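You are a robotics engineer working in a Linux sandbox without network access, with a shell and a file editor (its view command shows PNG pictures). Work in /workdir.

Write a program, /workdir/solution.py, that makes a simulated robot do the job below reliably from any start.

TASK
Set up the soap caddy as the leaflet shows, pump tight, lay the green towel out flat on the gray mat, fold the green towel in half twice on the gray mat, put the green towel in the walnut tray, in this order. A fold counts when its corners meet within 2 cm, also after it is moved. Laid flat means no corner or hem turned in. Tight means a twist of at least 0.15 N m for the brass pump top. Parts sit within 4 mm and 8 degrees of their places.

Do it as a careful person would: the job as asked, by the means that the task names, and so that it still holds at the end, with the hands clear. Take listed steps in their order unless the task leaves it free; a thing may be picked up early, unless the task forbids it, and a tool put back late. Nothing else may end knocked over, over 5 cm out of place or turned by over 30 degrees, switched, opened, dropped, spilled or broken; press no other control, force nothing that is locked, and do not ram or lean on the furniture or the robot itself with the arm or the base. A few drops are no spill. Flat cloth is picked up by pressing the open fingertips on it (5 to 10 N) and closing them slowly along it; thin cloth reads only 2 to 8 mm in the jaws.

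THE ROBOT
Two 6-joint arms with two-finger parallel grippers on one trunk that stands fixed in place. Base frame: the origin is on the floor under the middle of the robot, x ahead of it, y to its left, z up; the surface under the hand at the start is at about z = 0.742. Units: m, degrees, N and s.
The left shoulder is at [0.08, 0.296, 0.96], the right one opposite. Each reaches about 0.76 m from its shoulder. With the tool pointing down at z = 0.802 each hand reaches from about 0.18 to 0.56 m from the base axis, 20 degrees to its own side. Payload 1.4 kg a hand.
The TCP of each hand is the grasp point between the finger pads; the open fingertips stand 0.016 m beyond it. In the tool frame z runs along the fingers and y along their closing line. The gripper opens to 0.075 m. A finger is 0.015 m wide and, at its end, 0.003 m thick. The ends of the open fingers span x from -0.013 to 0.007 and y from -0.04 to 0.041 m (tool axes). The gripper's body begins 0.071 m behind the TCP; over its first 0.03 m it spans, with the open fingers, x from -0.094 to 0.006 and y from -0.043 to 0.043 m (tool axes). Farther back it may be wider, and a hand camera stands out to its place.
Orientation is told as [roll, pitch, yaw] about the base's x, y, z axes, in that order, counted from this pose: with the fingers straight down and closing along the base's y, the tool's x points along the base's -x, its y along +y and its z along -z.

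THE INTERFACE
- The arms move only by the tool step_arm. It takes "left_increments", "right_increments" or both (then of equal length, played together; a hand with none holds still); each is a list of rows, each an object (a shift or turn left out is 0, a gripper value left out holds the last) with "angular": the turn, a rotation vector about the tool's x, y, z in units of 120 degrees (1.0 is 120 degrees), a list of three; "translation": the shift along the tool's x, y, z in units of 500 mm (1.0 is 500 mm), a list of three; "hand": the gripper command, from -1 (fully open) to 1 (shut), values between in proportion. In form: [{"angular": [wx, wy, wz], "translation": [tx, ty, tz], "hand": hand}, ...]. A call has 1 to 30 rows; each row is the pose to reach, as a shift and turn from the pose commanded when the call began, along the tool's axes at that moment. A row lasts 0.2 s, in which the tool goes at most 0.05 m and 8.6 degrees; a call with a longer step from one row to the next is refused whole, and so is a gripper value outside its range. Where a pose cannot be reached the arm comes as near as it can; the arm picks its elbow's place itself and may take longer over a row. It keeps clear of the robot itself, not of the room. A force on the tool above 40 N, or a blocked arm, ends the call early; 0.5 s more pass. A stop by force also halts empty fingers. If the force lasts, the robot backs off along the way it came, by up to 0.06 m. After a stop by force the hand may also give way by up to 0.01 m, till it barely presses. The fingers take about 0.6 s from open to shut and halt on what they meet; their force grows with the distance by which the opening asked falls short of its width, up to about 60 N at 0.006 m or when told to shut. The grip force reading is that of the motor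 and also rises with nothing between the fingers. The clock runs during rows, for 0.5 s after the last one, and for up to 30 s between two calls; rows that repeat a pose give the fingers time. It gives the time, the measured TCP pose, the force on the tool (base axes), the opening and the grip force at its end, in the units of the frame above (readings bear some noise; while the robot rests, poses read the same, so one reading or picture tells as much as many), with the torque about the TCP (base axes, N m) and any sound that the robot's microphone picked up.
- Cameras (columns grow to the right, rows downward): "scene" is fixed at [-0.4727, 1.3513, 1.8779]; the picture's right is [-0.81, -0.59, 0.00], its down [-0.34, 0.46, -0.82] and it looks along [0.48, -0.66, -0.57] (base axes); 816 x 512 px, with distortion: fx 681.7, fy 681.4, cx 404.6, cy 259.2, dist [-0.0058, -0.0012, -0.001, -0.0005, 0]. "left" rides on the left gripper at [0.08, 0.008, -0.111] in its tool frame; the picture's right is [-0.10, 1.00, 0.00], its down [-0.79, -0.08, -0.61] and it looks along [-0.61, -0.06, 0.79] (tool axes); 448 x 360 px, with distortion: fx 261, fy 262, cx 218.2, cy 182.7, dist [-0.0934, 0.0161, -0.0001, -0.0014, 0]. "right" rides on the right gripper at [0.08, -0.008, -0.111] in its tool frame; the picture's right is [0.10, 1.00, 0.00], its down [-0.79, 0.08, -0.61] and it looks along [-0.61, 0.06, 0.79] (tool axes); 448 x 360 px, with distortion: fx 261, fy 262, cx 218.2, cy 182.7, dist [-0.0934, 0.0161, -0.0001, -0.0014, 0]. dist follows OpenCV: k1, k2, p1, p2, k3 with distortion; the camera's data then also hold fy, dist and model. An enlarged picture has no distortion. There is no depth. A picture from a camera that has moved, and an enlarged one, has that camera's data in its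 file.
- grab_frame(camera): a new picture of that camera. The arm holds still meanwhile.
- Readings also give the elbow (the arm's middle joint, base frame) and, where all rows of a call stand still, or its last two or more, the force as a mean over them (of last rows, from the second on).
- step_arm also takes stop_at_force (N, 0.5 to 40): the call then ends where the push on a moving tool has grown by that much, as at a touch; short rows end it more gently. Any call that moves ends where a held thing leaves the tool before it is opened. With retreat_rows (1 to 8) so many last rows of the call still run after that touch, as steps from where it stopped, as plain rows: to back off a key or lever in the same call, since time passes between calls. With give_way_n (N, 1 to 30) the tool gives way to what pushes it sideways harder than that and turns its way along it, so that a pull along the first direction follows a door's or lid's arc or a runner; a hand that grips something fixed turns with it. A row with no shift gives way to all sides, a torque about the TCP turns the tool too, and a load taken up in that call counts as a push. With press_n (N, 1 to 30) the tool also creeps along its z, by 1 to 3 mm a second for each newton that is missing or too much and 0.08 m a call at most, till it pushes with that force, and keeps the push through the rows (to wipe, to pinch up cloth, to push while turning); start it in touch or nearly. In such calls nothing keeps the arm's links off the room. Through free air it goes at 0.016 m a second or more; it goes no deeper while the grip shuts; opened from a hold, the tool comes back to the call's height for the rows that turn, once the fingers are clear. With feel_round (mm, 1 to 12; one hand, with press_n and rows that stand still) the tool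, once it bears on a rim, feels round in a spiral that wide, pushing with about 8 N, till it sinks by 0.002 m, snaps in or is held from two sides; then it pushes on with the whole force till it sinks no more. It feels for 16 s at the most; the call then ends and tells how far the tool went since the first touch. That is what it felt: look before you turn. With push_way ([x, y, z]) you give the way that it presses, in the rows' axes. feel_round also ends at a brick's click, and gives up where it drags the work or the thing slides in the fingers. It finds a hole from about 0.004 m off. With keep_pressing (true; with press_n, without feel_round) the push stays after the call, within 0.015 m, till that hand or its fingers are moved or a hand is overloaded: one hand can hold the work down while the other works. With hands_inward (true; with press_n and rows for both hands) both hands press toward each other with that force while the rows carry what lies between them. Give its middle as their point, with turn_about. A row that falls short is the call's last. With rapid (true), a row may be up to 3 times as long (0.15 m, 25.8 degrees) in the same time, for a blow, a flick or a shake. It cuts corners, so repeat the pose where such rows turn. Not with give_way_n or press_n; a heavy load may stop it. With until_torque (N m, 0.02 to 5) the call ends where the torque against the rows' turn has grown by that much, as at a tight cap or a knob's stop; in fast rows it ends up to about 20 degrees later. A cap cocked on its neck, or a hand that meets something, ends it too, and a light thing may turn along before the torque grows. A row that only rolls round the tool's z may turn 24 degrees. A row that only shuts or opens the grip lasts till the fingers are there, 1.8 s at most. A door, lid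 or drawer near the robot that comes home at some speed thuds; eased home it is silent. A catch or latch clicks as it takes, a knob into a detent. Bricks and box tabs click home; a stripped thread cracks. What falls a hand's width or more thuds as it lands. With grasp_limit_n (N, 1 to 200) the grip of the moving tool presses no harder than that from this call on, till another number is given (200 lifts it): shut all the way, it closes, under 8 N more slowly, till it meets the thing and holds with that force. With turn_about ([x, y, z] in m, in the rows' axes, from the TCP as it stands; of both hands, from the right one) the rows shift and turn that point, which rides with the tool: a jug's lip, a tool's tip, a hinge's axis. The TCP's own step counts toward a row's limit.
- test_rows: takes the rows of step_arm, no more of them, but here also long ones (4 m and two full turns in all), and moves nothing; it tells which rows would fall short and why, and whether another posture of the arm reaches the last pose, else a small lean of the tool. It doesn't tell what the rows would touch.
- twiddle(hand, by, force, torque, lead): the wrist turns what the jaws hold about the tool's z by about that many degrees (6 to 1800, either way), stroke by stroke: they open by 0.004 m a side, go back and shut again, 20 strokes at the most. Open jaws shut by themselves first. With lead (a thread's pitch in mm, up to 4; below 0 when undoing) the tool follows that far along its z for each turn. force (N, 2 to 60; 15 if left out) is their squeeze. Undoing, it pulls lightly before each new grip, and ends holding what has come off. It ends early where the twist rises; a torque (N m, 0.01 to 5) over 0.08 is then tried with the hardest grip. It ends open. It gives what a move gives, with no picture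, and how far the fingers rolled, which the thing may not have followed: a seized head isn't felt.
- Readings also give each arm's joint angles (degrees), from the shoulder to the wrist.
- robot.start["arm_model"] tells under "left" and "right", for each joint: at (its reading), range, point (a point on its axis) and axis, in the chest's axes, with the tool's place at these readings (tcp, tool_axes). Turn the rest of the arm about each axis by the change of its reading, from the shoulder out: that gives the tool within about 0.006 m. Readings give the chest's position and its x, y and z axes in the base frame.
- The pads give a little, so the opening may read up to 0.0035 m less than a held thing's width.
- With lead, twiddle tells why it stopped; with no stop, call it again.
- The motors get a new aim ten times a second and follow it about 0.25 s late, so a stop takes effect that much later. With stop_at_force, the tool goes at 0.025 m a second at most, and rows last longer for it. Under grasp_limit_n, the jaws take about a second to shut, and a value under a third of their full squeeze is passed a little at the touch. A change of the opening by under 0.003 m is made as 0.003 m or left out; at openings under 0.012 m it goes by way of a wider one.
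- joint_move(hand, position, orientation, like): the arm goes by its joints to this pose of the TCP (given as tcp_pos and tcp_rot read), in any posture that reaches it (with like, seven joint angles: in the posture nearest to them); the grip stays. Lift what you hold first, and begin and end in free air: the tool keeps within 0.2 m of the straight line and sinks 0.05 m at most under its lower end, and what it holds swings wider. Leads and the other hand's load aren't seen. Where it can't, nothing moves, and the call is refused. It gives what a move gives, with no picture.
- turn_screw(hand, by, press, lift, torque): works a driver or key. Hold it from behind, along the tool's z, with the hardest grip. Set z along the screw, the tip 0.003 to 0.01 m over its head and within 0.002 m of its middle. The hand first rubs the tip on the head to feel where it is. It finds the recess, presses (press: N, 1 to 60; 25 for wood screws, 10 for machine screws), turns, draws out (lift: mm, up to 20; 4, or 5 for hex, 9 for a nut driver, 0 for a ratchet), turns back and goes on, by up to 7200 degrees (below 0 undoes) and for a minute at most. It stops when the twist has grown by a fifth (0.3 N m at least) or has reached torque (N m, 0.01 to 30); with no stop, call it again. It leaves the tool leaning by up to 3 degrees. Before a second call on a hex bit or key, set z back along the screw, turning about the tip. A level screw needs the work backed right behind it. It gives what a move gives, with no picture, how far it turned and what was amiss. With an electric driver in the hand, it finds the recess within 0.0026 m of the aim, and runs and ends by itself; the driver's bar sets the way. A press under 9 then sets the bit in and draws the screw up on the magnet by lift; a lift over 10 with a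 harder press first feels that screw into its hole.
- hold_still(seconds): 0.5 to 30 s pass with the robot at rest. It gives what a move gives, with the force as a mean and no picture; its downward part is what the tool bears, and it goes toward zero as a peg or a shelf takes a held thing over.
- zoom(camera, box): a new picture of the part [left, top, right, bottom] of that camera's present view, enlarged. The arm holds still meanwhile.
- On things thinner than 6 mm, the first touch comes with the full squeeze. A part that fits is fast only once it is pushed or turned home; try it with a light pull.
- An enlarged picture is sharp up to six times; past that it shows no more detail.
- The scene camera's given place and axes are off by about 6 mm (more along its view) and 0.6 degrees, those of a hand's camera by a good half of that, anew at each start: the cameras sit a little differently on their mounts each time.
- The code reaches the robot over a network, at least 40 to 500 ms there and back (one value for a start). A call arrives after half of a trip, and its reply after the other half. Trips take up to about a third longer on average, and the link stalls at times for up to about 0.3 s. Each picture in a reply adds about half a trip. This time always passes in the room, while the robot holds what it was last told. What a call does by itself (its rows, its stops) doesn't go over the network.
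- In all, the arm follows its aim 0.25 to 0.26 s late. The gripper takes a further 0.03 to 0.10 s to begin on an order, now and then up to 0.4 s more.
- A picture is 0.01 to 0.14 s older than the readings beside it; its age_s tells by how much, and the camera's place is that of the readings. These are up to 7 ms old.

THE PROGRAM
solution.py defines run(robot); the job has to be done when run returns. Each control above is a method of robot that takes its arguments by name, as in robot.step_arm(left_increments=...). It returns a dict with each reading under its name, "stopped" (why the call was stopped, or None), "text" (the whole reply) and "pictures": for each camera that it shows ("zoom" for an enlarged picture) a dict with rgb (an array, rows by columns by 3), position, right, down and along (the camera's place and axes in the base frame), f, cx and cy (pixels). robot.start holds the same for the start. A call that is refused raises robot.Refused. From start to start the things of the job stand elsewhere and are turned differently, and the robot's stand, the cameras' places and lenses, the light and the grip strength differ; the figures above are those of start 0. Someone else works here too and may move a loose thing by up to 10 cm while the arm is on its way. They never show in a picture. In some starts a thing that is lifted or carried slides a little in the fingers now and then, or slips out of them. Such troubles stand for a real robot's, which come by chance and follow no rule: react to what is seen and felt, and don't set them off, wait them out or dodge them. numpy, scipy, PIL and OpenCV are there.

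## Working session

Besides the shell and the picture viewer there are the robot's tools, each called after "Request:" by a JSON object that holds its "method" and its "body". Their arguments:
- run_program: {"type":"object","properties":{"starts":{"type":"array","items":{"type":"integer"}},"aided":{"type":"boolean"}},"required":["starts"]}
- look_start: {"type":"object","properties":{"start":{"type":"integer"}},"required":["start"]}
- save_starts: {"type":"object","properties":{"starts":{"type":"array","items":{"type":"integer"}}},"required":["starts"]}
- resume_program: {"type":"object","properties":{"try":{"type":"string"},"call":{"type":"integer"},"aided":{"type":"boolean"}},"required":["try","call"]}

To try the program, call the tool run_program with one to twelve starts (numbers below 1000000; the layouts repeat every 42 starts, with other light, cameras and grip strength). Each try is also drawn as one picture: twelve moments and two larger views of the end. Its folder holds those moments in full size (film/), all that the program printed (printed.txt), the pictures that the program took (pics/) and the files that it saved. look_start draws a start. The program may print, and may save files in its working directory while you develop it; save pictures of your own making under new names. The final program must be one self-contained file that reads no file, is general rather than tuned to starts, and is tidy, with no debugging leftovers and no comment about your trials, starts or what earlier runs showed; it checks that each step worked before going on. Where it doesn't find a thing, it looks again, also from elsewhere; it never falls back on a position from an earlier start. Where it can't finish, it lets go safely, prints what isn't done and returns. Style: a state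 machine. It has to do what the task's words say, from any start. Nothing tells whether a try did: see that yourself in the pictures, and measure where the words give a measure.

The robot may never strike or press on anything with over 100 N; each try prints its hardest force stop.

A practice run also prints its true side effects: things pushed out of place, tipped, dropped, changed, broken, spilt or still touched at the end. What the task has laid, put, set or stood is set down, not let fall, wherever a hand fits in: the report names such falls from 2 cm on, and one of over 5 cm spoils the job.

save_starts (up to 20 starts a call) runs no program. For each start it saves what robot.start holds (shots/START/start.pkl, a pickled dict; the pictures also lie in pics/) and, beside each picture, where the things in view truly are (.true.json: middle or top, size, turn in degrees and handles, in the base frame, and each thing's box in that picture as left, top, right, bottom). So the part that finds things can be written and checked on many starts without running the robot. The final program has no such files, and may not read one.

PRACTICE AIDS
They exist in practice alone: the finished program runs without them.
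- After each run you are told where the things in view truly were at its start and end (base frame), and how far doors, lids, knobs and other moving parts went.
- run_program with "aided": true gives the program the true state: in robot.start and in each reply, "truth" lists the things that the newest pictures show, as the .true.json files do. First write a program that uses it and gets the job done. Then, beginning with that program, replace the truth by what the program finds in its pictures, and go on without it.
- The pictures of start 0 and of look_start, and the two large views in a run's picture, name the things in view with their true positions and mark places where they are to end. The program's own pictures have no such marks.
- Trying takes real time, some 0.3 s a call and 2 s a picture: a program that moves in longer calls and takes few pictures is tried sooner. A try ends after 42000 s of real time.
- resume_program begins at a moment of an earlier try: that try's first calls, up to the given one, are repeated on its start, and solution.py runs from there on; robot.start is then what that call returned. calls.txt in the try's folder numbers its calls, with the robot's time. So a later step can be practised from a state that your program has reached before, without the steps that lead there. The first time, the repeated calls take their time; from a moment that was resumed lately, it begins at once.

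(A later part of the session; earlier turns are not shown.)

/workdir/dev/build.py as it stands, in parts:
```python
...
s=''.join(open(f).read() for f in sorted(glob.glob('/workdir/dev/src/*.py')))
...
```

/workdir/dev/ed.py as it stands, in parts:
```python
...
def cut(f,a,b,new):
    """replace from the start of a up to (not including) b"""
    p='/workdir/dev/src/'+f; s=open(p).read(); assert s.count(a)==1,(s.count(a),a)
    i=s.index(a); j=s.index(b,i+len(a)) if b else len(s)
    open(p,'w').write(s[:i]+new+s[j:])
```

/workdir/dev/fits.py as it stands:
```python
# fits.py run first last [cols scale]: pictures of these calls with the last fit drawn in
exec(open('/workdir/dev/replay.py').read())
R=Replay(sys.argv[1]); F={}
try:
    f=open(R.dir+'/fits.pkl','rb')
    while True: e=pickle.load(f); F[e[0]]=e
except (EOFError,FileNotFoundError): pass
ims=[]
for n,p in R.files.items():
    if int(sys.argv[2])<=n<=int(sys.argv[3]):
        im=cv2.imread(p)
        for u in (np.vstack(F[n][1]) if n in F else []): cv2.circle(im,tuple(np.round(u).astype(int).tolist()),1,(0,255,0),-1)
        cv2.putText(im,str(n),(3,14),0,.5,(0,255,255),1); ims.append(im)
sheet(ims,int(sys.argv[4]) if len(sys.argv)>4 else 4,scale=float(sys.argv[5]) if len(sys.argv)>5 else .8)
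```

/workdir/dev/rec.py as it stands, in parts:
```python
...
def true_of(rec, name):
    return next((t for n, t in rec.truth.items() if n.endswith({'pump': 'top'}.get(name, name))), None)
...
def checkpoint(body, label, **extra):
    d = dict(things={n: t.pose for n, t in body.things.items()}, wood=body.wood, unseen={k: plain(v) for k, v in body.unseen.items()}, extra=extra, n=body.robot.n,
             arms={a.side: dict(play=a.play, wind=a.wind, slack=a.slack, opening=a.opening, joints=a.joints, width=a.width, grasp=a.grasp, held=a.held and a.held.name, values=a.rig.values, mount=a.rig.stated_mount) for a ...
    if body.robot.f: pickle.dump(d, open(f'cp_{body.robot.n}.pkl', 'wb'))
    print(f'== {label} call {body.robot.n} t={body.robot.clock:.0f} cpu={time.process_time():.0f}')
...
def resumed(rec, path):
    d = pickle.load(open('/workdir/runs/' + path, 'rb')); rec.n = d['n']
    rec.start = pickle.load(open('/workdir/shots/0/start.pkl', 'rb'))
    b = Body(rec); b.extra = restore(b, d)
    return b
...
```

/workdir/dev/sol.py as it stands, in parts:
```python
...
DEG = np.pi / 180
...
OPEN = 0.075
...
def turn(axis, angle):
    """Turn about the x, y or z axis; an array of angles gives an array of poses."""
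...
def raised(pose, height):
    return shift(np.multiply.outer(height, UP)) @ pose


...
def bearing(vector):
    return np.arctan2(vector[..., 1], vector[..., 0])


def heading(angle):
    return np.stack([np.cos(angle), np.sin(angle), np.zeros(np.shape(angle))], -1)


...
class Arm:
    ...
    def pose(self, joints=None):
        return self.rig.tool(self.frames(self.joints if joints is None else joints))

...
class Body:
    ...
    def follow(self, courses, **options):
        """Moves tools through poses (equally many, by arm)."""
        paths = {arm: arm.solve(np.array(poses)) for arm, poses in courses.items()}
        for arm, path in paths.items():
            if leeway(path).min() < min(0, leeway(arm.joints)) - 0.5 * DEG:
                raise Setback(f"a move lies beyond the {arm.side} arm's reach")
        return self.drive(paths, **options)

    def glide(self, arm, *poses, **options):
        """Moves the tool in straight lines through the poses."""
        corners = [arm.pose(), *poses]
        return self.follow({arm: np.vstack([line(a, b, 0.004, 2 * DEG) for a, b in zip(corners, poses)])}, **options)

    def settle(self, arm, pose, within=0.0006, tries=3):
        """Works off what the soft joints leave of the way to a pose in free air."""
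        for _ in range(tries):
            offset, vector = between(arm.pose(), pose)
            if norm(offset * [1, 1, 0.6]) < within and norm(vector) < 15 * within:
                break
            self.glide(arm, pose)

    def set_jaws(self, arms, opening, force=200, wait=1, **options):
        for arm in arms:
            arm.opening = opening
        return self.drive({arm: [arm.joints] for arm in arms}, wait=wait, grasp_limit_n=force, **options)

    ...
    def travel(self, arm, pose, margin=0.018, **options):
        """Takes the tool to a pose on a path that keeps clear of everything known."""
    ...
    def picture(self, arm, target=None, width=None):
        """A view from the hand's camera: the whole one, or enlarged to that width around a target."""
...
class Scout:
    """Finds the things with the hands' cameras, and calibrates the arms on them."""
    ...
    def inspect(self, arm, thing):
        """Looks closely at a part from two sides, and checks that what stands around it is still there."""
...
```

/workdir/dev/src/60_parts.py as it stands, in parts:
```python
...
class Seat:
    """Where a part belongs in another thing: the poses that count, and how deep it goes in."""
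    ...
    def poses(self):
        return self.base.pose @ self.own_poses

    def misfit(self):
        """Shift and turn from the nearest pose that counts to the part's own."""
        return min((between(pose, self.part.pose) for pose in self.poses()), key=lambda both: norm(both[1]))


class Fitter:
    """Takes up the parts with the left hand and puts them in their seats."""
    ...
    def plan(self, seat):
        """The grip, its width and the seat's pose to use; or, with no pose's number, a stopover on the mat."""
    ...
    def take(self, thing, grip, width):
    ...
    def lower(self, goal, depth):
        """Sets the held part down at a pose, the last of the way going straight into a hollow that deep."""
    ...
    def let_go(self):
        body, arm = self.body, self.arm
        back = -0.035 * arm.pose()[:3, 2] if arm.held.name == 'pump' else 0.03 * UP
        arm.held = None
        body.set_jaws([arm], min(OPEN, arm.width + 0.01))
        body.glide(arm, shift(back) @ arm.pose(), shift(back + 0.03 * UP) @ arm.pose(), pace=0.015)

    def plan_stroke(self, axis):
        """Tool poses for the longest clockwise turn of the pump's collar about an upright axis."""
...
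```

```bash
cd /workdir/dev && cat src/40_motion.py src/50_scout.py
```

```text
# ---------------------------------------------------------------- moving

FRICTION = np.array([0.24, 0.6, 0.56, 0.28, 0.34, 0.27]) * DEG
JOINT_COST = np.array([1.3, 1.3, 1.1, 0.9, 0.9, 0.8])
TABLE_SLAB = Solid(shift([0.5, 0, TABLE - 0.5]), (2, 3, 1))
OVER_THE_TABLE = Solid(shift([0.7, 0, 0.345]), (1, 2, 1))
LINE_OF_SIGHT = unit(np.array([0.0, -0.36, 1.0]))


class Arm:
    """One arm: its latest readings, what it holds, and its calibrated kinematics.

    Joint angles are in the motors' terms, poses are true ones. The wind is how far the command
    leads each joint to overcome its friction; the slack is what the last picture showed to be off.
    """

    def __init__(self, side, start):
        self.side = side
        self.play, self.wind, self.slack = np.zeros((3, 6))
        self.opening = OPEN
        self.held, self.grasp = None, None
        self.note(start)
        self.rig = Rig(side, inverse(forward(side, self.joints)) @ stated_camera(start['pictures'][side]))

    def note(self, reply):
        roll, pitch, yaw = np.array(reply[f'{self.side}_tcp_rot']) * DEG
        pose = shift(reply[f'{self.side}_tcp_pos']) @ turn('z', yaw) @ turn('y', pitch) @ turn('x', roll)
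        self.joints = backward(self.side, pose @ turn('y', np.pi))
        self.width = reply[f'{self.side}_grip_width']
        self.carry_along()

    def carry_along(self):
        if self.held:
            self.held.pose = self.pose() @ self.grasp

    def frames(self, joints):
        return link_frames(self.side, joints + self.rig.error(joints, self.play) + self.slack)

    def pose(self, joints=None):
        return self.rig.tool(self.frames(self.joints if joints is None else joints))

    def solve(self, poses):
        stretch = self.rig.stretch(link_frames(self.side, backward(self.side, poses))) @ self.rig.values[19:]
        joints = backward(self.side, shift(-stretch) @ poses)
        return joints - self.rig.error(joints, self.play) - self.slack

    def outward(self, place):
        """The direction from the arm's base to a place."""
        return bearing(place - ARM_BASE[self.side])

    def balls(self, joints):
        """The arm and the hand's body as balls: centres and radii. The camera is the last."""
        frames = self.frames(joints)
        sets = [(frames[link], np.array(balls)) for link, balls in ARM_BALLS.items()]
        sets.append((self.rig.tool(frames), HAND_BALLS))
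        return (np.concatenate([apply(frame, balls[:, :3]) for frame, balls in sets], -2),
                np.concatenate([balls[:, 3] for _, balls in sets]))

    def obstacle(self, joints=None):
        joints = self.joints if joints is None else joints
        centres, radii = self.balls(joints)
        fingers = apply(self.pose(joints), finger_points(self.width)[::4])
        return Balls(np.vstack([centres, fingers]), np.concatenate([radii, np.full(len(fingers), 0.008)]))

    def room(self, joints, obstacles, points):
        """Clearance of the arm and of these points of the tool frame, for each set of joint angles."""
        centres, radii = self.balls(joints)
        links = len(radii) - len(HAND_BALLS)
        to_itself = (norm(centres[..., :links, :] - centres[..., -1:, :]) - radii[:links] - radii[-1]).min(-1)
        moving = len(ARM_BALLS[1])
        body = np.minimum(to_itself, gap(centres[..., moving:, :], radii[moving:], obstacles)) - 0.004
        return np.minimum(body, gap(apply(self.pose(joints), points), 0.0, obstacles))

    def tool_points(self):
        """The fingers and what they hold, as points of the tool frame."""
        load = [solid.skin() for solid in self.held.solids(self.grasp)] if self.held else []
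        return np.vstack([finger_points(self.width)] + load)

    def commands(self, path):
        """The joint angles to command along a path, from the present ones on, and the winds there."""
        path = np.vstack([self.joints, path])
        winds = [self.wind]
        for step in np.diff(path, axis=0):
            winds.append(np.clip(winds[-1] + 5 * step, -FRICTION, FRICTION))
        return path + winds, np.array(winds)


def joint_line(first, second):
    count = int(np.abs(second - first).max() / (1.5 * DEG)) + 1
    return np.linspace(first, second, count + 1)[1:]


def resample(values, stations, wanted):
    return np.stack([np.interp(wanted, stations, column) for column in np.transpose(values)], -1)


def as_row(step, opening):
    return {'translation': (step[:3, 3] / 0.5).tolist(),
            'angular': (Rotation.from_matrix(step[:3, :3]).as_rotvec() / (120 * DEG)).tolist(),
            'hand': float(np.clip(1 - 2 * opening / OPEN, -1, 1))}


class Body:
    """The robot with what it knows of the room: moves that keep clear of things, and pictures."""

    def __init__(self, robot):
        self.robot = robot
        self.left, self.right = Arm('left', robot.start), Arm('right', robot.start)
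        self.things = make_things()
        self.unseen = {'table': OVER_THE_TABLE, 'ahead': Solid(shift([1.02, 0, 0.88]), (1, 2, 0.3)),
                       'right': Solid(shift([0.5, -0.93, 1]), (2, 1, 2))}
        self.random = np.random.default_rng(0)
        self.wood = {}

    def other(self, arm):
        return self.left if arm is self.right else self.right

    def solids(self, *but):
        return others(self.things.values(), *but)

    def furniture(self):
        return [TABLE_SLAB, *ROBOT_BODY, *self.unseen.values()]

    def obstacles(self, arm, *but):
        return self.furniture() + self.solids(arm.held, *but) + [self.other(arm).obstacle()]

    def drive(self, paths, pace=0.04, twist=8 * DEG, wait=0, **options):
        """Plays paths of joint angles (equally long, by arm); tells whether they ran to their end."""
        plans = {arm: arm.commands(path) for arm, path in paths.items()}
        effort = 1e-6
        for arm, (commands, _) in plans.items():
            poses = forward(arm.side, commands)
            steps = inverse(poses[:-1]) @ poses[1:]
            effort = np.maximum(effort, np.maximum(norm(steps[:, :3, 3]) / pace,
                                                   Rotation.from_matrix(steps[:, :3, :3]).magnitude() / twist))
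        stations = np.concatenate([[0], np.cumsum(effort)])
        moments = np.append(np.linspace(0, stations[-1], int(np.ceil(stations[-1])) + 1), [stations[-1]] * wait)
        for first in range(0, len(moments) - 1, 30):
            chunk, rows = moments[first:first + 31], {}
            for arm, (commands, winds) in plans.items():
                poses = forward(arm.side, resample(commands, stations, chunk))
                rows[f'{arm.side}_increments'] = [as_row(step, arm.opening) for step in inverse(poses[0]) @ poses[1:]]
                arm.wind = resample(winds, stations, chunk[-1])
                for step in np.diff(resample(commands - winds, stations, chunk), axis=0):
                    arm.play = np.clip(arm.play + step / 0.003, -1, 1)
            self.reply = self.robot.step_arm(**rows, **options)
            self.left.note(self.reply)
            self.right.note(self.reply)
            if self.reply['stopped'] or 'out of reach' in self.reply['text']:
                return False
        return True

    def follow(self, courses, **options):
        """Moves tools through poses (equally many, by arm)."""
        paths = {arm: arm.solve(np.array(poses)) for arm, poses in courses.items()}
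        for arm, path in paths.items():
            if leeway(path).min() < min(0, leeway(arm.joints)) - 0.5 * DEG:
                raise Setback(f"a move lies beyond the {arm.side} arm's reach")
        return self.drive(paths, **options)

    def glide(self, arm, *poses, **options):
        """Moves the tool in straight lines through the poses."""
        corners = [arm.pose(), *poses]
        return self.follow({arm: np.vstack([line(a, b, 0.004, 2 * DEG) for a, b in zip(corners, poses)])}, **options)

    def settle(self, arm, pose, within=0.0006, tries=3):
        """Works off what the soft joints leave of the way to a pose in free air."""
        for _ in range(tries):
            offset, vector = between(arm.pose(), pose)
            if norm(offset * [1, 1, 0.6]) < within and norm(vector) < 15 * within:
                break
            self.glide(arm, pose)

    def set_jaws(self, arms, opening, force=200, wait=1, **options):
        for arm in arms:
            arm.opening = opening
        return self.drive({arm: [arm.joints] for arm in arms}, wait=wait, grasp_limit_n=force, **options)

    def route(self, arm, goal, margin):
        """A clear path of joint angles to the goal, or None. What is held upright stays upright."""
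        obstacles, points = self.obstacles(arm), arm.tool_points()
        ends = np.array([arm.joints, goal])
        end_poses, end_room = arm.pose(ends), arm.room(ends, obstacles, points)
        upright = arm.held and (end_poses @ arm.grasp)[:, 2, 2].min() > 0.95

        def allowed(joints):
            poses = arm.pose(joints)
            needed = (end_room + 0.2 * cdist(poses[:, :3, 3], end_poses[:, :3, 3])).min(-1) - 0.002
            good = arm.room(joints, obstacles, points) >= np.minimum(margin, needed)
            return good & ((poses @ arm.grasp)[:, 2, 2] > 0.92) if upright else good

        if allowed(joint_line(*ends)).all():
            return joint_line(*ends)
        midway = line(*end_poses, 0.08, 1.0)
        lifted = [arm.solve(raised(pose, np.array([0.025, 0.05, 0.09, 0.14]))) for pose in [end_poses[0], *midway]]
        scattered = ends.mean(0) + self.random.normal(size=(120, 6)) * [0.4, 0.4, 0.4, 0.5, 0.3, 0.7]
        stops = np.vstack(lifted + [scattered])
        stops = np.vstack([ends, stops[(leeway(stops) > 3 * DEG) & allowed(stops)][:50]])
        costs = cdist(stops * JOINT_COST, stops * JOINT_COST) + 0.1
        for _ in range(250):
            distances, previous = dijkstra(costs, indices=1, return_predecessors=True)
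            if not np.isfinite(distances[0]):
                break
            here, legs = 0, []
            while here != 1:
                legs.append(joint_line(stops[here], stops[previous[here]]))
                if not allowed(legs[-1]).all():
                    costs[here, previous[here]] = costs[previous[here], here] = np.inf
                    break
                here = previous[here]
            else:
                return np.vstack(legs)
        return None

    def travel(self, arm, pose, margin=0.018, **options):
        """Takes the tool to a pose on a path that keeps clear of everything known."""
        arm.slack = np.zeros(6)
        goal = arm.solve(pose)
        path = self.route(arm, goal, margin) if leeway(goal) > 0 else None
        if path is None:
            raise Setback(f'no clear way for the {arm.side} arm')
        if not self.drive({arm: path}, **options):
            raise Setback(f'the {arm.side} arm was stopped on its way')

    def posture(self, arm, swing, reach, height, tilt, twist=0):
        """A pose given about the arm's own base, in degrees; swing and twist count away from the other arm."""
        way = DEG if arm is self.left else -DEG
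        place = ARM_BASE[arm.side] * [1, 1, 0] + reach * heading(swing * way) + height * UP
        return hand_pose(place, (swing + twist) * way, tilt * DEG)

    def park(self, arm):
        self.travel(arm, self.posture(arm, -3, 0.26, 0.99, 10))

    def picture(self, arm, target=None, width=None):
        """A view from the hand's camera: the whole one, or enlarged to that width around a target."""
        box = WHOLE_VIEW
        if target is not None:
            local = apply(inverse(arm.pose() @ arm.rig.mount()), target)
            size = np.array(WHOLE_VIEW[2:])
            half = size / 2 * np.clip(260 * width / norm(local) / size[1], 0.25, 1)
            middle = np.clip(size / 2 + 255 * local[:2] / local[2], half, size - half)
            box = np.concatenate([middle - half, middle + half]).round().astype(int).tolist()
        picture = self.robot.zoom(camera=arm.side, box=box)['pictures']['zoom']
        view = View(picture, arm, self.wood.get(arm.side))
        self.wood[arm.side] = view.wood
        return view

    def aim(self, arm, target, distance, unlike=(), slant=0.0, subject=None):
        """Brings the camera to look at a target, from near the given slant and unlike the given views."""
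        yaw, tilt, lean, span = grid(np.arange(-180, 180, 15) * DEG, np.arange(-35, 66, 10) * DEG,
                                     np.array([-20, 0, 20]) * DEG, distance * np.array([0.85, 1, 1.2, 1.5]))
        cameras = hand_pose(np.zeros(3), yaw, tilt, lean) @ arm.rig.mount()
        rays = cameras[:, :3, :3] @ LINE_OF_SIGHT
        eyes = target - rays * span[:, None]
        poses = hand_pose(eyes - cameras[:, :3, 3], yaw, tilt, lean)
        joints = arm.solve(poses)
        cost = 0.4 * norm((joints - arm.joints) * JOINT_COST) + 2.5 * np.abs(np.log(span / distance))
        cost += 1.5 * (np.arccos(-rays[:, 2]) - slant) ** 2
        for view in unlike:
            cost += 2 * np.exp(-(norm(rays - unit(target - view.eye)) / 0.45) ** 2)
        order = np.argsort(cost)
        obstacles, points = self.obstacles(arm), arm.tool_points()[::3]
        screens = [solid for solid in self.solids(subject) + ROBOT_BODY if solid.distance(target) > 0.015]
        for batch in np.array_split(order[leeway(joints[order]) > 4 * DEG], 8):
            for k in batch[arm.room(joints[batch], obstacles, points) > 0.025]:
                if not any(solid.hides(eyes[k], target, 0.008) for solid in screens):
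                    return self.travel(arm, poses[k])
        raise Setback(f'no place for the {arm.side} camera to look from')


# ---------------------------------------------------------------- finding things

SWEEP = ([(swing, 0.2, 0.98, 0) for swing in (-40, 15, 70)]
         + [(swing, 0.3, 1.04, 12) for swing in (55, 20, -20)]
         + [(swing, 0.35, 1.09, 30) for swing in (-25, 5, 35)])
PARTS = ('bottle', 'candle', 'stand', 'dish', 'soap', 'pump')
TABLE_AREA = ((0.12, -0.75), (0.9, 0.85))
TILES = np.stack(grid(np.arange(0.3, 0.8, 0.15), np.arange(-0.6, 0.7, 0.15), [TABLE]), -1)


def glimpse(views, thing):
    """Finds a large thing roughly, in single pictures of an arm that is not calibrated yet."""
    tries = []
    for view in views:
        middles = TILES[norm(TILES - view.on_level([224, 70], TABLE)) < 0.2]
        tries.append(scan([view], thing, middles, np.arange(0, 360, 10) * DEG, ROBOT_BODY))
    thing.pose, score = ranked(tries)[0]
    if score < 0.35:
        raise Setback(f'the {thing.name} was not found')


class Scout:
    """Finds the things with the hands' cameras, and calibrates the arms on them."""

    def __init__(self, body):
        self.body, self.things = body, body.things
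        self.scenery = list(body.things.values())

    def sweep(self, arm, stops):
        views = []
        for stop in stops:
            self.body.travel(arm, self.body.posture(arm, *stop))
            views.append(self.body.picture(arm))
        return views

    def circle(self, arm, thing, distances, slant, width=None):
        """Views of a thing from different sides."""
        views, target = [], thing.centre()
        for distance in distances:
            self.body.aim(arm, target, distance, views, slant, thing)
            views.append(self.body.picture(arm, *((target, width) if width else ())))
        return views

    def find(self, views, thing, area=TABLE_AREA, tumbled=False):
        """Sets the pose of a thing from these views, or clears it; gives the evidence."""
        solids = self.body.solids(thing) + ROBOT_BODY
        if np.ptp(thing.points) > 0.15:
            thing.pose, score = scan(views, thing, TILES, np.arange(-21, 22, 7) * DEG, solids)
        else:
            score = seek(views, thing, self.scenery, *area, tumbled)
        stand = self.things['stand']
        if thing.name == 'pump' and stand.pose is not None:
            poses = raised(stand.pose, STAND_HEIGHT) @ turn('z', np.arange(0, 360, 10) * DEG)
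            thing.pose, score = ranked([(thing.pose, score), best_pose(views, thing, poses, solids, 0.03, 0.003)])[0]
        if score < 0.15:
            thing.pose = None
        return score

    def survey(self):
        """Calibrates the left arm on the caddy and finds what stands around it."""
        arm, caddy = self.body.left, self.things['caddy']
        self.body.park(self.body.right)
        views = self.sweep(arm, SWEEP)
        glimpse(views[:6], caddy)
        views += self.circle(arm, caddy, [0.3, 0.22] * 4, 25 * DEG)
        calibrate(arm.rig, views, [caddy], [caddy])
        for name in ('leaflet', 'mat'):
            self.find(views[:len(SWEEP)], self.things[name])
        for name in PARTS:
            self.find(views, self.things[name])
        loose = {thing: usual_freedom(thing) for thing in self.scenery if thing.pose is not None}
        Fit(views, loose, (), self.scenery, [arm.rig]).run((6, 3, 2))
        del self.body.unseen['table']
        if self.things['leaflet'].pose is not None:
            del self.body.unseen['ahead']
        return views

    def find_spout(self, views):
        pump = self.things['pump']
        spout = Thing('spout', pump.colour, pump.pieces[3:5], [])
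        poses = pump.pose @ turn('z', np.arange(0, 360, 4) * DEG)
        poses = poses[apply(poses, spout.points)[..., 2].min(1) > TABLE - 0.003]
        pose, score = best_pose(views, spout, poses, self.body.solids(pump) + pump.solids()[:2], 0, 1)
        if score > 0.2:
            pump.pose = pose

    def confirm(self, views, thing, reaches=(8, 4, 2)):
        """Fits a thing anew in these views; tells whether it is still about where it was."""
        before = thing.pose
        Fit(views, {thing: usual_freedom(thing)}, (), self.scenery, known_cameras=len(views) == 1).run(reaches)
        if thing.name == 'pump':
            self.find_spout(views)
        score = evidence(views, thing, thing.pose, self.body.solids(thing))[0]
        print('confirm', thing.name, round(score, 2), np.concatenate(between(before, thing.pose)) * 1e3)  # DEV
        if score < 0.3:
            thing.pose = before
        return score >= 0.3

    def is_gone(self, views, thing):
        """Whether these views show the thing's place, and show it empty."""
        solids = self.body.solids(thing) + ROBOT_BODY
        shown = [view for view in views if norm(view.eye - thing.centre()) < 0.45
                 and view.share_of(thing, solids) > 0.6]
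        return bool(shown) and best_pose(shown, thing, [thing.pose], solids, 0.004, 0.001)[1] < 0.25

    def search(self, arm, thing, views):
        """Finds a thing that is not where it was: in these views, else from higher up, else all over the table."""
        self.body.unseen['table'] = OVER_THE_TABLE
        last = TILES.mean(0) if thing.pose is None else thing.centre()
        thing.pose, views = None, list(views)
        for distance in (0.3, 0.36):
            self.body.aim(arm, last, distance, views[-1:])
            views.append(self.body.picture(arm))
        if self.find(views, thing, tumbled=True) < 0.45:
            views += self.sweep(arm, SWEEP)
            if self.find(views, thing, tumbled=True) < 0.25:
                raise Setback(f'the {thing.name} was not found')
        del self.body.unseen['table']

    def inspect(self, arm, thing):
        """Looks closely at a part from two sides, and checks that what stands around it is still there."""
        views = []
        for _ in range(4):
            if thing.pose is None:
                self.search(arm, thing, views)
            views, closer = [], []
            for _ in range(2):
                self.body.aim(arm, thing.centre(), 0.21, views, 20 * DEG, thing)
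                views.append(self.body.picture(arm))
                closer.append(self.body.picture(arm, thing.centre(), 0.14))
            thing.pose = best_pose(closer, thing, [thing.pose], self.body.solids(thing), 0.006, 0.001)[0]
            there = self.confirm(closer, thing, (5, 3, 2))
            around = [self.things[name] for name in ('caddy',) + PARTS if name != thing.name]
            gone = [other for other in around if other.pose is None or self.is_gone(views, other)]
            for lost in gone + ([] if there else [thing]):
                print('lost', lost.name)  # DEV
                self.search(arm, lost, views)
            if there:
                return closer
        raise Setback(f'the {thing.name} could not be made out')
```

```bash
cd /workdir/dev && cat src/60_parts.py; cat rec.py; cat t_a.py; cat t_parts.py; cat build.py; cat ed.py
```

```text
# ---------------------------------------------------------------- handling the parts

PAD = np.array([-0.001, 0.0, 0.009])
SPOUT = np.array([[0.018, 0, 0.04], [0.024, 0, 0.04], [0.03, 0, 0.04], [0.032, 0, 0.035]])
HOLDS = {'bottle': [(range(0, 360, 90), 0.050, (0.050, 0.062))],
         'candle': [(range(0, 360, 30), 0.042, (0.030, 0.040))],
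         'dish': [((90, 270), 0.056, (0.015, 0.017, 0.019))],
         'soap': [((90, 270), 0.040, (0.018, 0.020, 0.022)), ((0, 180), 0.060, (0.018, 0.020, 0.022))],
         'pump': [(range(0, 360, 12), 0.030, (0.010, 0.014))]}
SEATS = {'bottle': ('caddy', BOTTLE_POCKET, 0.014, 90), 'candle': ('caddy', CANDLE_POCKET, 0.008, 30),
         'dish': ('caddy', DISH_POCKET, 0.006, 180), 'soap': ('dish', 0.018 * UP, 0.010, 180),
         'pump': ('bottle', (BOTTLE_HEIGHT + TUBE_LENGTH) * UP, TUBE_LENGTH + 0.004, 15)}


def spout_room(grips, widths):
    """How far the pump's spout stays from the fingers, for tool poses in the pump's frame."""
    x, y, z = np.moveaxis(apply(inverse(grips), SPOUT), -1, 0)
    inside = np.asarray(widths)[..., None] / 2 + 0.001 - np.abs(y)
    return np.max([x - 0.006, z - FINGERTIP, (z - x - 0.024) * 0.7, inside], 0).min(-1) - 0.003


def shortfall(value, least, plenty):
    """A cost that is nothing at plenty, rises to 4 toward the least, and is endless below it."""
    return np.where(value < least, np.inf, 4 * np.clip((plenty - value) / (plenty - least), 0, 1) ** 2)


class Grips:
    """The ways to hold a part: tool poses in its own frame, widths between the jaws, and costs.

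    The pump's collar can also be taken by its two ends, which serves to fetch it from a tight place.
    """

    def __init__(self, thing):
        kinds = []
        for yaws, width, heights in HOLDS[thing.name]:
            offsets = (0, -0.012, 0.012) if thing.name == 'dish' else (0,)
            yaw, tilt, height, offset = grid(np.array(yaws) * DEG, np.arange(-150, 151, 6) * DEG, heights, offsets)
            poses = hand_pose(np.stack([0 * offset, offset, height], -1), yaw, tilt) @ shift(-PAD)
            costs = (height - heights[0]) / np.ptp(heights) + 30 * np.abs(offset) + (width > 0.058)
            kinds.append((poses, np.full(len(poses), width), costs))
        if thing.name == 'pump':
            ends = np.array([hand_pose(0.01 * UP, np.arange(0, 360, 10) * DEG, 0, way * np.pi / 2) for way in (-1, 1)])
            kinds.append((np.vstack(ends) @ shift([0, 0, -FINGERTIP - 0.005]), np.full(72, 0.02), np.full(72, 2.0)))
        self.poses, self.widths, self.costs = (np.concatenate(column) for column in zip(*kinds))
        if thing.name == 'pump':
            self.costs += shortfall(spout_room(self.poses, self.widths), 0.001, 0.008)


class Seat:
    """Where a part belongs in another thing: the poses that count, and how deep it goes in."""

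    def __init__(self, things, name):
        base, mouth, self.depth, period = SEATS[name]
        self.part, self.base = things[name], things[base]
        self.own_poses = shift(mouth - self.depth * UP) @ turn('z', np.arange(0, 360, period) * DEG)

    def poses(self):
        return self.base.pose @ self.own_poses

    def misfit(self):
        """Shift and turn from the nearest pose that counts to the part's own."""
        return min((between(pose, self.part.pose) for pose in self.poses()), key=lambda both: norm(both[1]))


class Fitter:
    """Takes up the parts with the left hand and puts them in their seats."""
    SQUEEZE = 25

    def __init__(self, body, scout):
        self.body, self.scout, self.arm, self.things = body, scout, body.left, body.things

    def effort(self, thing, pose, grips, among):
        """For each grip, the cost of holding the thing so at this pose, and of coming down to it."""
        arm, costs = self.arm, np.full(len(grips.costs), np.inf)
        tools = pose @ grips.poses
        some = np.nonzero(np.isfinite(among) & (tools[:, 2, 2] < -0.15) & (np.abs(tools[:, 2, 1]) < 0.4))[0]
        joints = np.stack([arm.solve(raised(tools[some], height)) for height in (0, 0.025, 0.06)], 1)
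        reach = shortfall(leeway(joints).min(1), 1 * DEG, 10 * DEG) / 2
        obstacles = self.body.obstacles(arm, thing)
        for width in np.unique(grips.widths):
            these = np.isfinite(reach) & (grips.widths[some] == width)
            room = arm.room(joints[these], obstacles, finger_points(width + 0.008)).min(1)
            slant = np.arccos(-tools[some[these], 2, 2].clip(-1, 1))
            costs[some[these]] = (reach[these] + shortfall(room, 0.0005, 0.008) + 0.6 * slant ** 2
                                  + 0.6 * joints[these, 0, 4] ** 2 + 0.1 * joints[these, 0, 5] ** 2)
        return costs

    def plan(self, seat):
        """The grip, its width and the seat's pose to use; or, with no pose's number, a stopover on the mat."""
        thing, grips = seat.part, Grips(seat.part)
        taking = grips.costs + self.effort(thing, thing.pose, grips, grips.costs)
        setting = np.array([self.effort(thing, pose, grips, grips.costs) for pose in seat.poses()])
        number, grip = np.unravel_index((taking + setting).argmin(), setting.shape)
        cost, stopover = taking[grip] + setting[number, grip], None
        if not cost < taking.min() + setting.min() + 5:
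            rest = thing.resting(thing.pose if thing.name == 'pump' else np.eye(4), MAT_TOP)
            spot = apply(self.things['mat'].pose, [0, 0.07, -TABLE])
            spot[0] += np.clip(0.36 - spot[0], -0.08, 0.08)
            for pose in shift(spot) @ turn('z', np.arange(0, 360, 15) * DEG) @ rest:
                there = self.effort(thing, pose, grips, grips.costs)
                total = (taking + there).min() + (grips.costs + there + setting.min(0)).min() + 1
                if total < cost:
                    cost, grip, number, stopover = total, (taking + there).argmin(), None, pose
        if not np.isfinite(cost):
            raise Setback(f'no way to take the {thing.name}')
        print('plan', thing.name, round(cost, 1), round(taking[grip], 1), number, self.arm.solve(thing.pose @ grips.poses[grip]) / DEG, self.arm.solve((seat.poses()[number] if stopover is None else stopover) @ grips.poses[grip]) / DEG)  # DEV
        return grips.poses[grip], grips.widths[grip], number, stopover

    def take(self, thing, grip, width):
        body, arm = self.body, self.arm
        descent = arm.solve(raised(thing.pose @ grip, np.array([0.004, 0.025])))
        rooms = {extra: arm.room(descent, body.obstacles(arm, thing), finger_points(width + extra)).min()
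                 for extra in np.arange(0.008, min(0.031 if width > 0.025 else 0.011, OPEN - width), 0.002)}
        arm.opening = width + max(rooms, key=lambda extra: min(extra / 2, rooms[extra]) + extra / 100)
        body.travel(arm, raised(thing.pose @ grip, 0.06))
        for height in (0.035, 0.0):
            if not self.scout.confirm([body.picture(arm, thing.centre(), 0.16)], thing):
                raise Setback(f'the {thing.name} has moved')
            goal = raised(thing.pose @ grip, height)
            if not body.glide(arm, goal, pace=0.01):
                raise Setback(f'the hand met something over the {thing.name}')
            body.settle(arm, goal, 0.001, 2)
        body.set_jaws([arm], 0.0, self.SQUEEZE)
        print('grip', arm.width, np.concatenate(between(arm.pose(), goal)) * 1e3)  # DEV
        if not -0.005 < arm.width - width < 0.003:
            raise Setback(f'the jaws missed the {thing.name}')
        arm.held, arm.grasp = thing, inverse(grip)
        arm.grasp[[0, 2], 3] += apply(inverse(arm.pose()), goal[:3, 3])[[0, 2]]
        body.glide(arm, raised(goal, 0.03), pace=0.01)
        self.check_hold()

    def take_bearings(self):
        """Corrects where the hand is taken to be, by the things that stand around."""
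        arm = self.arm
        landmarks = [thing for thing in self.scout.scenery
                     if thing.pose is not None and thing is not arm.held and thing.name != 'leaflet']
        view = self.body.picture(arm)
        caddy = self.things['caddy']
        loose = {thing: firmness([0.001, 0.001, 0.0001, 0.001, 0.001, 0.01]) for thing in landmarks if thing is not caddy}
        poses = {thing: thing.pose for thing in loose}
        Fit([view], loose, [caddy], self.scout.scenery).run((6, 3, 2))
        for thing, pose in poses.items():
            thing.pose = pose
        arm.slack = view.slack
        arm.carry_along()
        print(' bearings', round(evidence([view], caddy, caddy.pose, self.body.solids(caddy))[0], 2), arm.slack * 1e3, end='')  # DEV

    def check_hold(self):
        """Looks how the part sits in the jaws."""
        arm, thing = self.arm, self.arm.held
        if arm.width < 0.012:
            raise Setback(f'the {thing.name} slipped out of the jaws')
        view = self.body.picture(arm, thing.centre(), 0.12)
        held = firmness([0.002, 0.0005, 0.002, 0.01, 0.06, 0.01], view.tool[:3, :3])
        Fit([view], {thing: held}, (), self.scout.scenery, known_cameras=True).run((10, 5, 3, 2))
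        print(' in hand', round(evidence([view], thing, thing.pose, self.body.solids(thing))[0], 2), np.concatenate(between(arm.grasp, inverse(view.tool) @ thing.pose)) * 1e3)  # DEV
        arm.grasp = inverse(view.tool) @ thing.pose

    def lower(self, goal, depth):
        """Sets the held part down at a pose, the last of the way going straight into a hollow that deep."""
        body, arm = self.body, self.arm

        def tool(height):
            return raised(goal, height) @ inverse(arm.grasp)

        if arm.held.name == 'pump' and depth:
            body.travel(arm, shift(-0.05 * tool(0)[:3, 2] * [1, 1, 0]) @ tool(depth + 0.015), pace=0.03)
            self.take_bearings()
        else:
            body.travel(arm, tool(depth + 0.025), pace=0.03)
        for height in (depth + 0.012, min(depth, 0.01) + 0.005 if arm.held.name == 'pump' else depth + 0.004):
            self.take_bearings()
            self.check_hold()
            body.glide(arm, tool(height), pace=0.01)
            body.settle(arm, tool(height))
        print(' above', np.concatenate(between(tool(0), arm.pose())) * 1e3)  # DEV
        body.glide(arm, tool(-0.002), pace=0.004)
        print(' down', np.concatenate(between(tool(0), arm.pose())) * 1e3)  # DEV

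    def let_go(self):
        body, arm = self.body, self.arm
        back = -0.035 * arm.pose()[:3, 2] if arm.held.name == 'pump' else 0.03 * UP
        arm.held = None
        body.set_jaws([arm], min(OPEN, arm.width + 0.01))
        body.glide(arm, shift(back) @ arm.pose(), shift(back + 0.03 * UP) @ arm.pose(), pace=0.015)

    def plan_stroke(self, axis):
        """Tool poses for the longest clockwise turn of the pump's collar about an upright axis."""
        arm, pump = self.arm, self.things['pump']
        yaws, best = arm.outward(axis) + np.arange(126, -127, -3) * DEG, []
        for tilt in np.array([8, 16, 24]) * DEG:
            poses = hand_pose(axis + 0.012 * UP, yaws, tilt) @ shift(-PAD)
            joints = np.array([arm.solve(poses), arm.solve(raised(poses, 0.06))])
            room = arm.room(joints, self.body.obstacles(arm, pump, self.things['bottle']), finger_points(0.05))
            free = np.append(((leeway(joints) > 4 * DEG) & (room > 0.008)).all(0), False)
            for first in np.nonzero(spout_room(inverse(pump.pose) @ poses, 0.03) > 0.006)[0]:
                length = min(free[first:].argmin(), 66)
                if length > len(best) + 2:
                    best = poses[first:first + length]
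        if len(best) < 10:
            raise Setback('no way to turn the pump')
        return best

    def place(self, name):
        seat = Seat(self.things, name)
        for _ in range(3):
            self.scout.inspect(self.arm, seat.part)
            grip, width, number, stopover = self.plan(seat)
            self.take(seat.part, grip, width)
            if stopover is None:
                self.lower(seat.poses()[number], seat.depth)
                self.let_go()
                seat.part.pose = seat.poses()[number]
                return
            self.lower(stopover, 0.0)
            self.let_go()



# ======================================================= development only
import pickle, time, traceback, sys, os
np.set_printoptions(precision=1, suppress=True, linewidth=200)
class Rec:
    """Logs every call; pictures are in pics/ by call number."""
    def __init__(s, robot, first=0):
        s.robot, s.start, s.n, s.truth, s.clock = robot, robot.start, first, {}, 0
        s.f = open('log.pkl', 'wb') if type(robot).__name__ != 'Replay' else None
        s.keep('start', {}, robot.start)
    def keep(s, name, kw, r):
        for t in r.get('truth') or []: s.truth[t['name']] = t
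        s.clock = r.get('clock', s.clock)
        if s.f:
            q = dict(r); q['pictures'] = {k: {a: b for a, b in p.items() if a != 'rgb'} for k, p in (r.get('pictures') or {}).items()}
            pickle.dump((s.n, name, kw, q), s.f); s.f.flush()
    def __getattr__(s, name):
        if name.startswith('__'): raise AttributeError(name)
        if name == 'Refused': return s.robot.Refused
        def call(**kw):
            s.n += 1
            r = getattr(s.robot, name)(**kw)
            s.keep(name, kw, r)
            if name != 'zoom':
                x = [l for l in r['text'].split('\n') if not l.startswith(('left_', 'right_', 'chest', 'clock')) and ' joints allow' not in l]
                if x: print(f'   [{s.n}]', ' | '.join(x)[:230])
            return r
        return call
def true_of(rec, name):
    return next((t for n, t in rec.truth.items() if n.endswith({'pump': 'top'}.get(name, name))), None)
def show_things(body, names=None):
    for t in body.things.values():
        g = true_of(body.robot, t.name)
        if names and t.name not in names: continue
        if t.pose is None: print(t.name, None, end='; ')
        elif g: print(t.name, (t.centre() - g.get('centre', g.get('top'))) * 1e3, round(wrap(bearing(t.pose[:3, 0]) / DEG - g['yaw'], 90), 1), end='; ')
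    print()
_picture = Body.picture
def _logged_picture(s, arm, *a, **k):
    v = _picture(s, arm, *a, **k); v.n = s.robot.n
    if not s.robot.f: s.robot.robot.views[v.n] = v
    return v
Body.picture = _logged_picture
def plain(o):
    if type(o).__name__ in ('Solid',): return ('Solid', o.pose, o.half * 2, o.is_round)
    return o
def checkpoint(body, label, **extra):
    d = dict(things={n: t.pose for n, t in body.things.items()}, wood=body.wood, unseen={k: plain(v) for k, v in body.unseen.items()}, extra=extra, n=body.robot.n,
             arms={a.side: dict(play=a.play, wind=a.wind, slack=a.slack, opening=a.opening, joints=a.joints, width=a.width, grasp=a.grasp, held=a.held and a.held.name, values=a.rig.values, mount=a.rig.stated_mount) for a in (body.left, body.right)})
    if body.robot.f: pickle.dump(d, open(f'cp_{body.robot.n}.pkl', 'wb'))
    print(f'== {label} call {body.robot.n} t={body.robot.clock:.0f} cpu={time.process_time():.0f}')
def restore(body, d):
    for n, p in d['things'].items(): body.things[n].pose = p
    body.wood = d['wood']; body.unseen = {k: Solid(*v[1:]) for k, v in d['unseen'].items()}
    for a in (body.left, body.right):
        e = d['arms'][a.side]
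        for k in ('play', 'wind', 'slack', 'opening', 'joints', 'width', 'grasp'): setattr(a, k, e[k])
        a.held = e['held'] and body.things[e['held']]; a.rig.values = e['values']; a.rig.stated_mount = e['mount']
    return d['extra']
def run(robot):
    rec = Rec(robot)
    try: main(rec)
    except Exception as e:
        tb = traceback.extract_tb(e.__traceback__)
        print('EXC', repr(e)[:300], [(f.name, f.lineno) for f in tb[2:]])
def resumed(rec, path):
    d = pickle.load(open('/workdir/runs/' + path, 'rb')); rec.n = d['n']
    rec.start = pickle.load(open('/workdir/shots/0/start.pkl', 'rb'))
    b = Body(rec); b.extra = restore(b, d)
    return b
_fitrun = Fit.run
def _logged_fit(s, *a):
    _fitrun(s, *a)
    if len(s.views) <= 2 and s.things and os.getcwd().startswith('/workdir/runs'):
        with open('fits.pkl', 'ab') as f:
            for v in s.views:
                P = [v.outline(t, t.pose)[0] for t in s.things]
                pickle.dump((getattr(v, 'n', 0), [v.project(p[v.shows(p, others(s.scenery, t))]) for p, t in zip(P, s.things)], v.tool, v.camera, v.opening, {t.name: t.pose for t in s.scenery}), f)
Fit.run = _logged_fit
def pt(rec,b,tag):
    b.picture(b.left); g=true_of(rec,'pump'); c=true_of(rec,'caddy'); r=b.reply
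    print(tag,rec.n,(np.array(g['centre'])-.009*heading(g['yaw']*DEG))*1e3,g['yaw'],g['tilt'],'cad',c['centre'][:2],c['yaw'],'tcp',b.left.pose()[:3,3]*1e3,round(bearing(-b.left.pose()[:3,0])/DEG),'F',r['left_contact_force'],'M',r['left_wrist_torque'][2])
def main(rec):
    b=resumed(rec,'015_start0/cp_68.pkl'); s=Scout(b); f=Fitter(b,s); arm=b.left; f.SQUEEZE=45
    b.things['bottle'].pose=Seat(b.things,'bottle').poses()[0]
    seat=Seat(b.things,'pump'); s.inspect(arm,seat.part); p=seat.part
    grip,width,number,_=f.plan(seat); f.take(seat.part,grip,width)
    f.lower(seat.poses()[number],seat.depth); pt(rec,b,'down')
    b.drive({arm:[arm.joints]},wait=3,press_n=5,feel_round=3,push_way=(-arm.pose()[2,:3]).tolist()); pt(rec,b,'felt')
    f.let_go(); pt(rec,b,'free')
    s.inspect(arm,p); print('seen',np.concatenate(seat.misfit())*1e3); checkpoint(b,'on')
    for k in range(2):
        P=f.plan_stroke(p.pose[:3,3]); arm.opening=.046
        b.travel(arm,raised(P[0],.06)); b.glide(arm,P[0],pace=.012); b.settle(arm,P[0],.001)
        b.set_jaws([arm],0,15); pt(rec,b,'grip %d'%len(P))
        for part in np.array_split(P,2):
            b.follow({arm:part},twist=5*DEG,until_torque=.2); pt(rec,b,'turn')
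        p.pose=p.pose@turn('z',bearing(arm.pose()[:3,0])-bearing(P[0][:3,0])); arm.held=p; f.let_go()
    checkpoint(b,'two')
def main(rec):
    b=Body(rec); s=Scout(b); f=Fitter(b,s)
    s.survey(); show_things(b,['caddy']); checkpoint(b,'survey')
    for n in ('bottle','pump'):
        f.place(n); checkpoint(b,n)
    s.inspect(b.left,b.things['pump']); show_things(b,['caddy','bottle','pump']); print(b.things['pump'].pose[:3,3]*1e3,true_of(rec,'pump'))
import glob,sys
# build.py [dev_tail.py] : concatenates the modules (and the recorder with a dev entry point)
s=''.join(open(f).read() for f in sorted(glob.glob('/workdir/dev/src/*.py')))
open('/workdir/dev/sol.py','w').write(s)
if len(sys.argv)>1 and sys.argv[1]!='lib':
    if sys.argv[1]=='final': s=''.join(l for l in s.splitlines(True) if not l.rstrip().endswith('# DEV'))
    else: s+=open('/workdir/dev/rec.py').read()+open(sys.argv[1]).read()
    open('/workdir/solution.py','w').write(s.rstrip()+'\n')
def ed(f,*pairs):
    p='/workdir/dev/src/'+f if not f.startswith('/') else f; s=open(p).read()
    for a,b in zip(pairs[::2],pairs[1::2]):
        assert s.count(a)==1,(s.count(a),a)
        s=s.replace(a,b)
    open(p,'w').write(s)
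def cut(f,a,b,new):
    """replace from the start of a up to (not including) b"""
    p='/workdir/dev/src/'+f; s=open(p).read(); assert s.count(a)==1,(s.count(a),a)
    i=s.index(a); j=s.index(b,i+len(a)) if b else len(s)
    open(p,'w').write(s[:i]+new+s[j:])
```

```bash
cd /workdir/dev && python - <<'E'
from ed import *
cut('60_parts.py',"    def let_go(self):","    def plan_stroke",'''    def let_go(self):
        """Opens the jaws and lifts them; round an upright pump they open wide enough to pass its spout."""
        body, arm = self.body, self.arm
        wide = arm.held.name == 'pump' and arm.held.pose[2, 2] > 0.9
        arm.held = None
        body.set_jaws([arm], OPEN if wide else min(OPEN, arm.width + 0.01))
        body.glide(arm, raised(arm.pose(), 0.055), pace=0.015)

''')
E
cat > t_a.py <<'E'
def pt(rec,b,tag):
    b.picture(b.left); g=true_of(rec,'pump'); c=true_of(rec,'caddy'); r=b.reply
    print(tag,rec.n,(np.array(g['centre'])-.009*heading(g['yaw']*DEG))*1e3,g['yaw'],g['tilt'],'cad',c['yaw'],'tcp',b.left.pose()[:3,3]*1e3,round(bearing(-b.left.pose()[:3,0])/DEG),'F',r['left_contact_force'],'M',r['left_wrist_torque'][2])
def main(rec):
    b=resumed(rec,'015_start0/cp_68.pkl'); s=Scout(b); f=Fitter(b,s); arm=b.left; f.SQUEEZE=45
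    b.things['bottle'].pose=Seat(b.things,'bottle').poses()[0]
    seat=Seat(b.things,'pump'); s.inspect(arm,seat.part); p=seat.part
    grip,width,number,_=f.plan(seat); f.take(seat.part,grip,width)
    f.lower(seat.poses()[number],seat.depth); pt(rec,b,'down')
    f.let_go(); pt(rec,b,'free')
    s.inspect(arm,p); print('seen',np.concatenate(seat.misfit())*1e3); checkpoint(b,'on')
    for k in range(2):
        P=f.plan_stroke(p.pose[:3,3]); arm.opening=.046
        b.travel(arm,raised(P[0],.06)); b.glide(arm,P[0],pace=.012); b.settle(arm,P[0],.001)
        b.set_jaws([arm],0,15); pt(rec,b,'grip %d'%len(P))
        for part in np.array_split(P,2):
            b.follow({arm:part},twist=5*DEG,until_torque=.2); pt(rec,b,'turn')
        p.pose=p.pose@turn('z',bearing(arm.pose()[:3,0])-bearing(P[0][:3,0])); arm.held=p; f.let_go()
    checkpoint(b,'two')
E
python build.py t_a.py
```

```text
(no output)
```

Request:
{"method": "resume_program", "body": {"try": "015_start0", "call": 68, "aided": true}}

```text
start 0: the program ran to its end; ended at 166 s after 61 calls; force stops 0; side effects: none; picture: runs/019_start0/film.png
truly, at the start (base frame, m): square soap bottle middle [0.246, 0.501, 0.785], turned -20.0 degrees; votive candle middle [0.324, 0.486, 0.765], turned -176.0 degrees; soap dish middle [0.208, 0.345, 0.749], turned -14.0 degrees; guest soap middle [0.222, 0.265, 0.751], turned 6.0 degrees; brass pump top middle [0.443, 0.532, 0.755], turned -149.0 degrees; green towel middle [0.533, -0.331, 0.759], its own corners [[0.515, -0.233, 0.743], [0.481, -0.344, 0.743], [0.479, -0.415, 0.763], [0.588, -0.232, 0.743]], 34% lying open; gray mat top [0.355, 0.005, 0.742], turned -90.0 degrees; walnut tray top [0.293, -0.38, 0.746], turned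 -101.0 degrees; marble soap caddy middle [0.35, 0.31, 0.751], turned -90.0 degrees; pump stand middle [0.399, 0.433, 0.76], turned -90.0 degrees; soap caddy leaflet middle [0.685, 0.189, 0.873], turned -96.0 degrees; walnut tray middle [0.293, -0.38, 0.751], turned -101.0 degrees
truly, at the end (base frame, m): square soap bottle middle [0.383, 0.344, 0.793], turned -90.0 degrees; votive candle middle [0.324, 0.486, 0.765], turned -176.0 degrees; soap dish middle [0.208, 0.345, 0.749], turned -14.0 degrees; guest soap middle [0.222, 0.265, 0.751], turned 6.0 degrees; brass pump top middle [0.377, 0.344, 0.842], turned 154.0 degrees; green towel middle [0.533, -0.331, 0.759], its own corners [[0.515, -0.233, 0.743], [0.481, -0.344, 0.743], [0.479, -0.415, 0.763], [0.588, -0.232, 0.743]], 34% lying open; gray mat top [0.355, 0.005, 0.742], turned -90.0 degrees; walnut tray top [0.293, -0.38, 0.746], turned -101.0 degrees; walnut tray middle [0.293, -0.38, 0.751], turned -101.0 degrees; pump stand middle [0.399, 0.433, 0.76], turned -90.0 degrees; marble soap caddy middle [0.35, 0.31, 0.751], turned -90.0 degrees
confirm pump 0.78 [  0.2   0.6  -0.   38.6 -45.9   6.4]
plan pump 3.4 0.6 9 [ 45.6  67.2  57.5  65.1  21.3 -73.5] [-21.1  19.2 144.3  -9.7 -75.3 -65.8]
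confirm pump 0.76 [-0.9 -0.7 -0.   7.9  2.1  2.6]
confirm pump 0.74 [  0.2  -0.2   0.1 -22.9  50.4  -9.6]
grip 0.0287 [-1.  -0.6 -0.9  1.1  2.1 -2. ]
 in hand 0.72 [ 1.3 -0.3 -1.1  0.5 10.3 -4.3]
 bearings 0.0 [-0.3 -0.5  0.2  1.5 -0.6  0.6] bearings 0.0 [ 0.7 -1.   0.4  2.1 -1.2  0.6] in hand 0.65 [ 0.4 -0.   0.6 -2.3 66.1  4. ]
 bearings 0.0 [-0.5 -1.1 -0.3  0.1 -0.9  0. ] in hand 0.65 [-0.1  0.   0.   0.8  3.8 -0.5]
 above [ 1.2 -0.3 17.2 -3.2 -1.5 -1.6]
 down [ -0.4   1.7   2.7  13.  -22.7  12. ]
down 98 [382.9 345.2 842. ] 140.0 1 cad -90.0 tcp [378.3 336.5 848. ] 70 F [-0.8, 0.5, 3.9] M -0.08
free 101 [385.1 340.1 842. ] 154.0 12 cad -90.0 tcp [381.2 335.3 901.2] 64 F [0.6, 2.7, -3.5] M -0.03
confirm pump 0.19 [-0.7  0.3  0.2 15.4 10.  -4.3]
lost pump
EXC Setback('the pump was not found') [('inspect', 1333), ('search', 1313)]
```

```bash
cd /workdir/dev && cat ../runs/019_start0/calls.txt | tail -45 | cut -c1-150 | head -22; python fits.py 019_start0 84 106 3 0.6
```

```text
85 121.8 s zoom
86 122.0 s zoom
87 123.7 s step_arm
88 124.6 s step_arm
89 125.4 s step_arm
90 126.3 s step_arm
91 126.4 s zoom
92 126.6 s zoom
93 128.4 s step_arm
94 129.1 s step_arm
95 129.9 s step_arm
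96 130.7 s step_arm
97 132.9 s step_arm
98 132.9 s zoom
99 134.6 s step_arm
100 136.2 s step_arm
101 136.2 s zoom
102 139.7 s step_arm
103 139.8 s zoom
104 139.9 s zoom
105 143.0 s step_arm
106 143.1 s zoom
```

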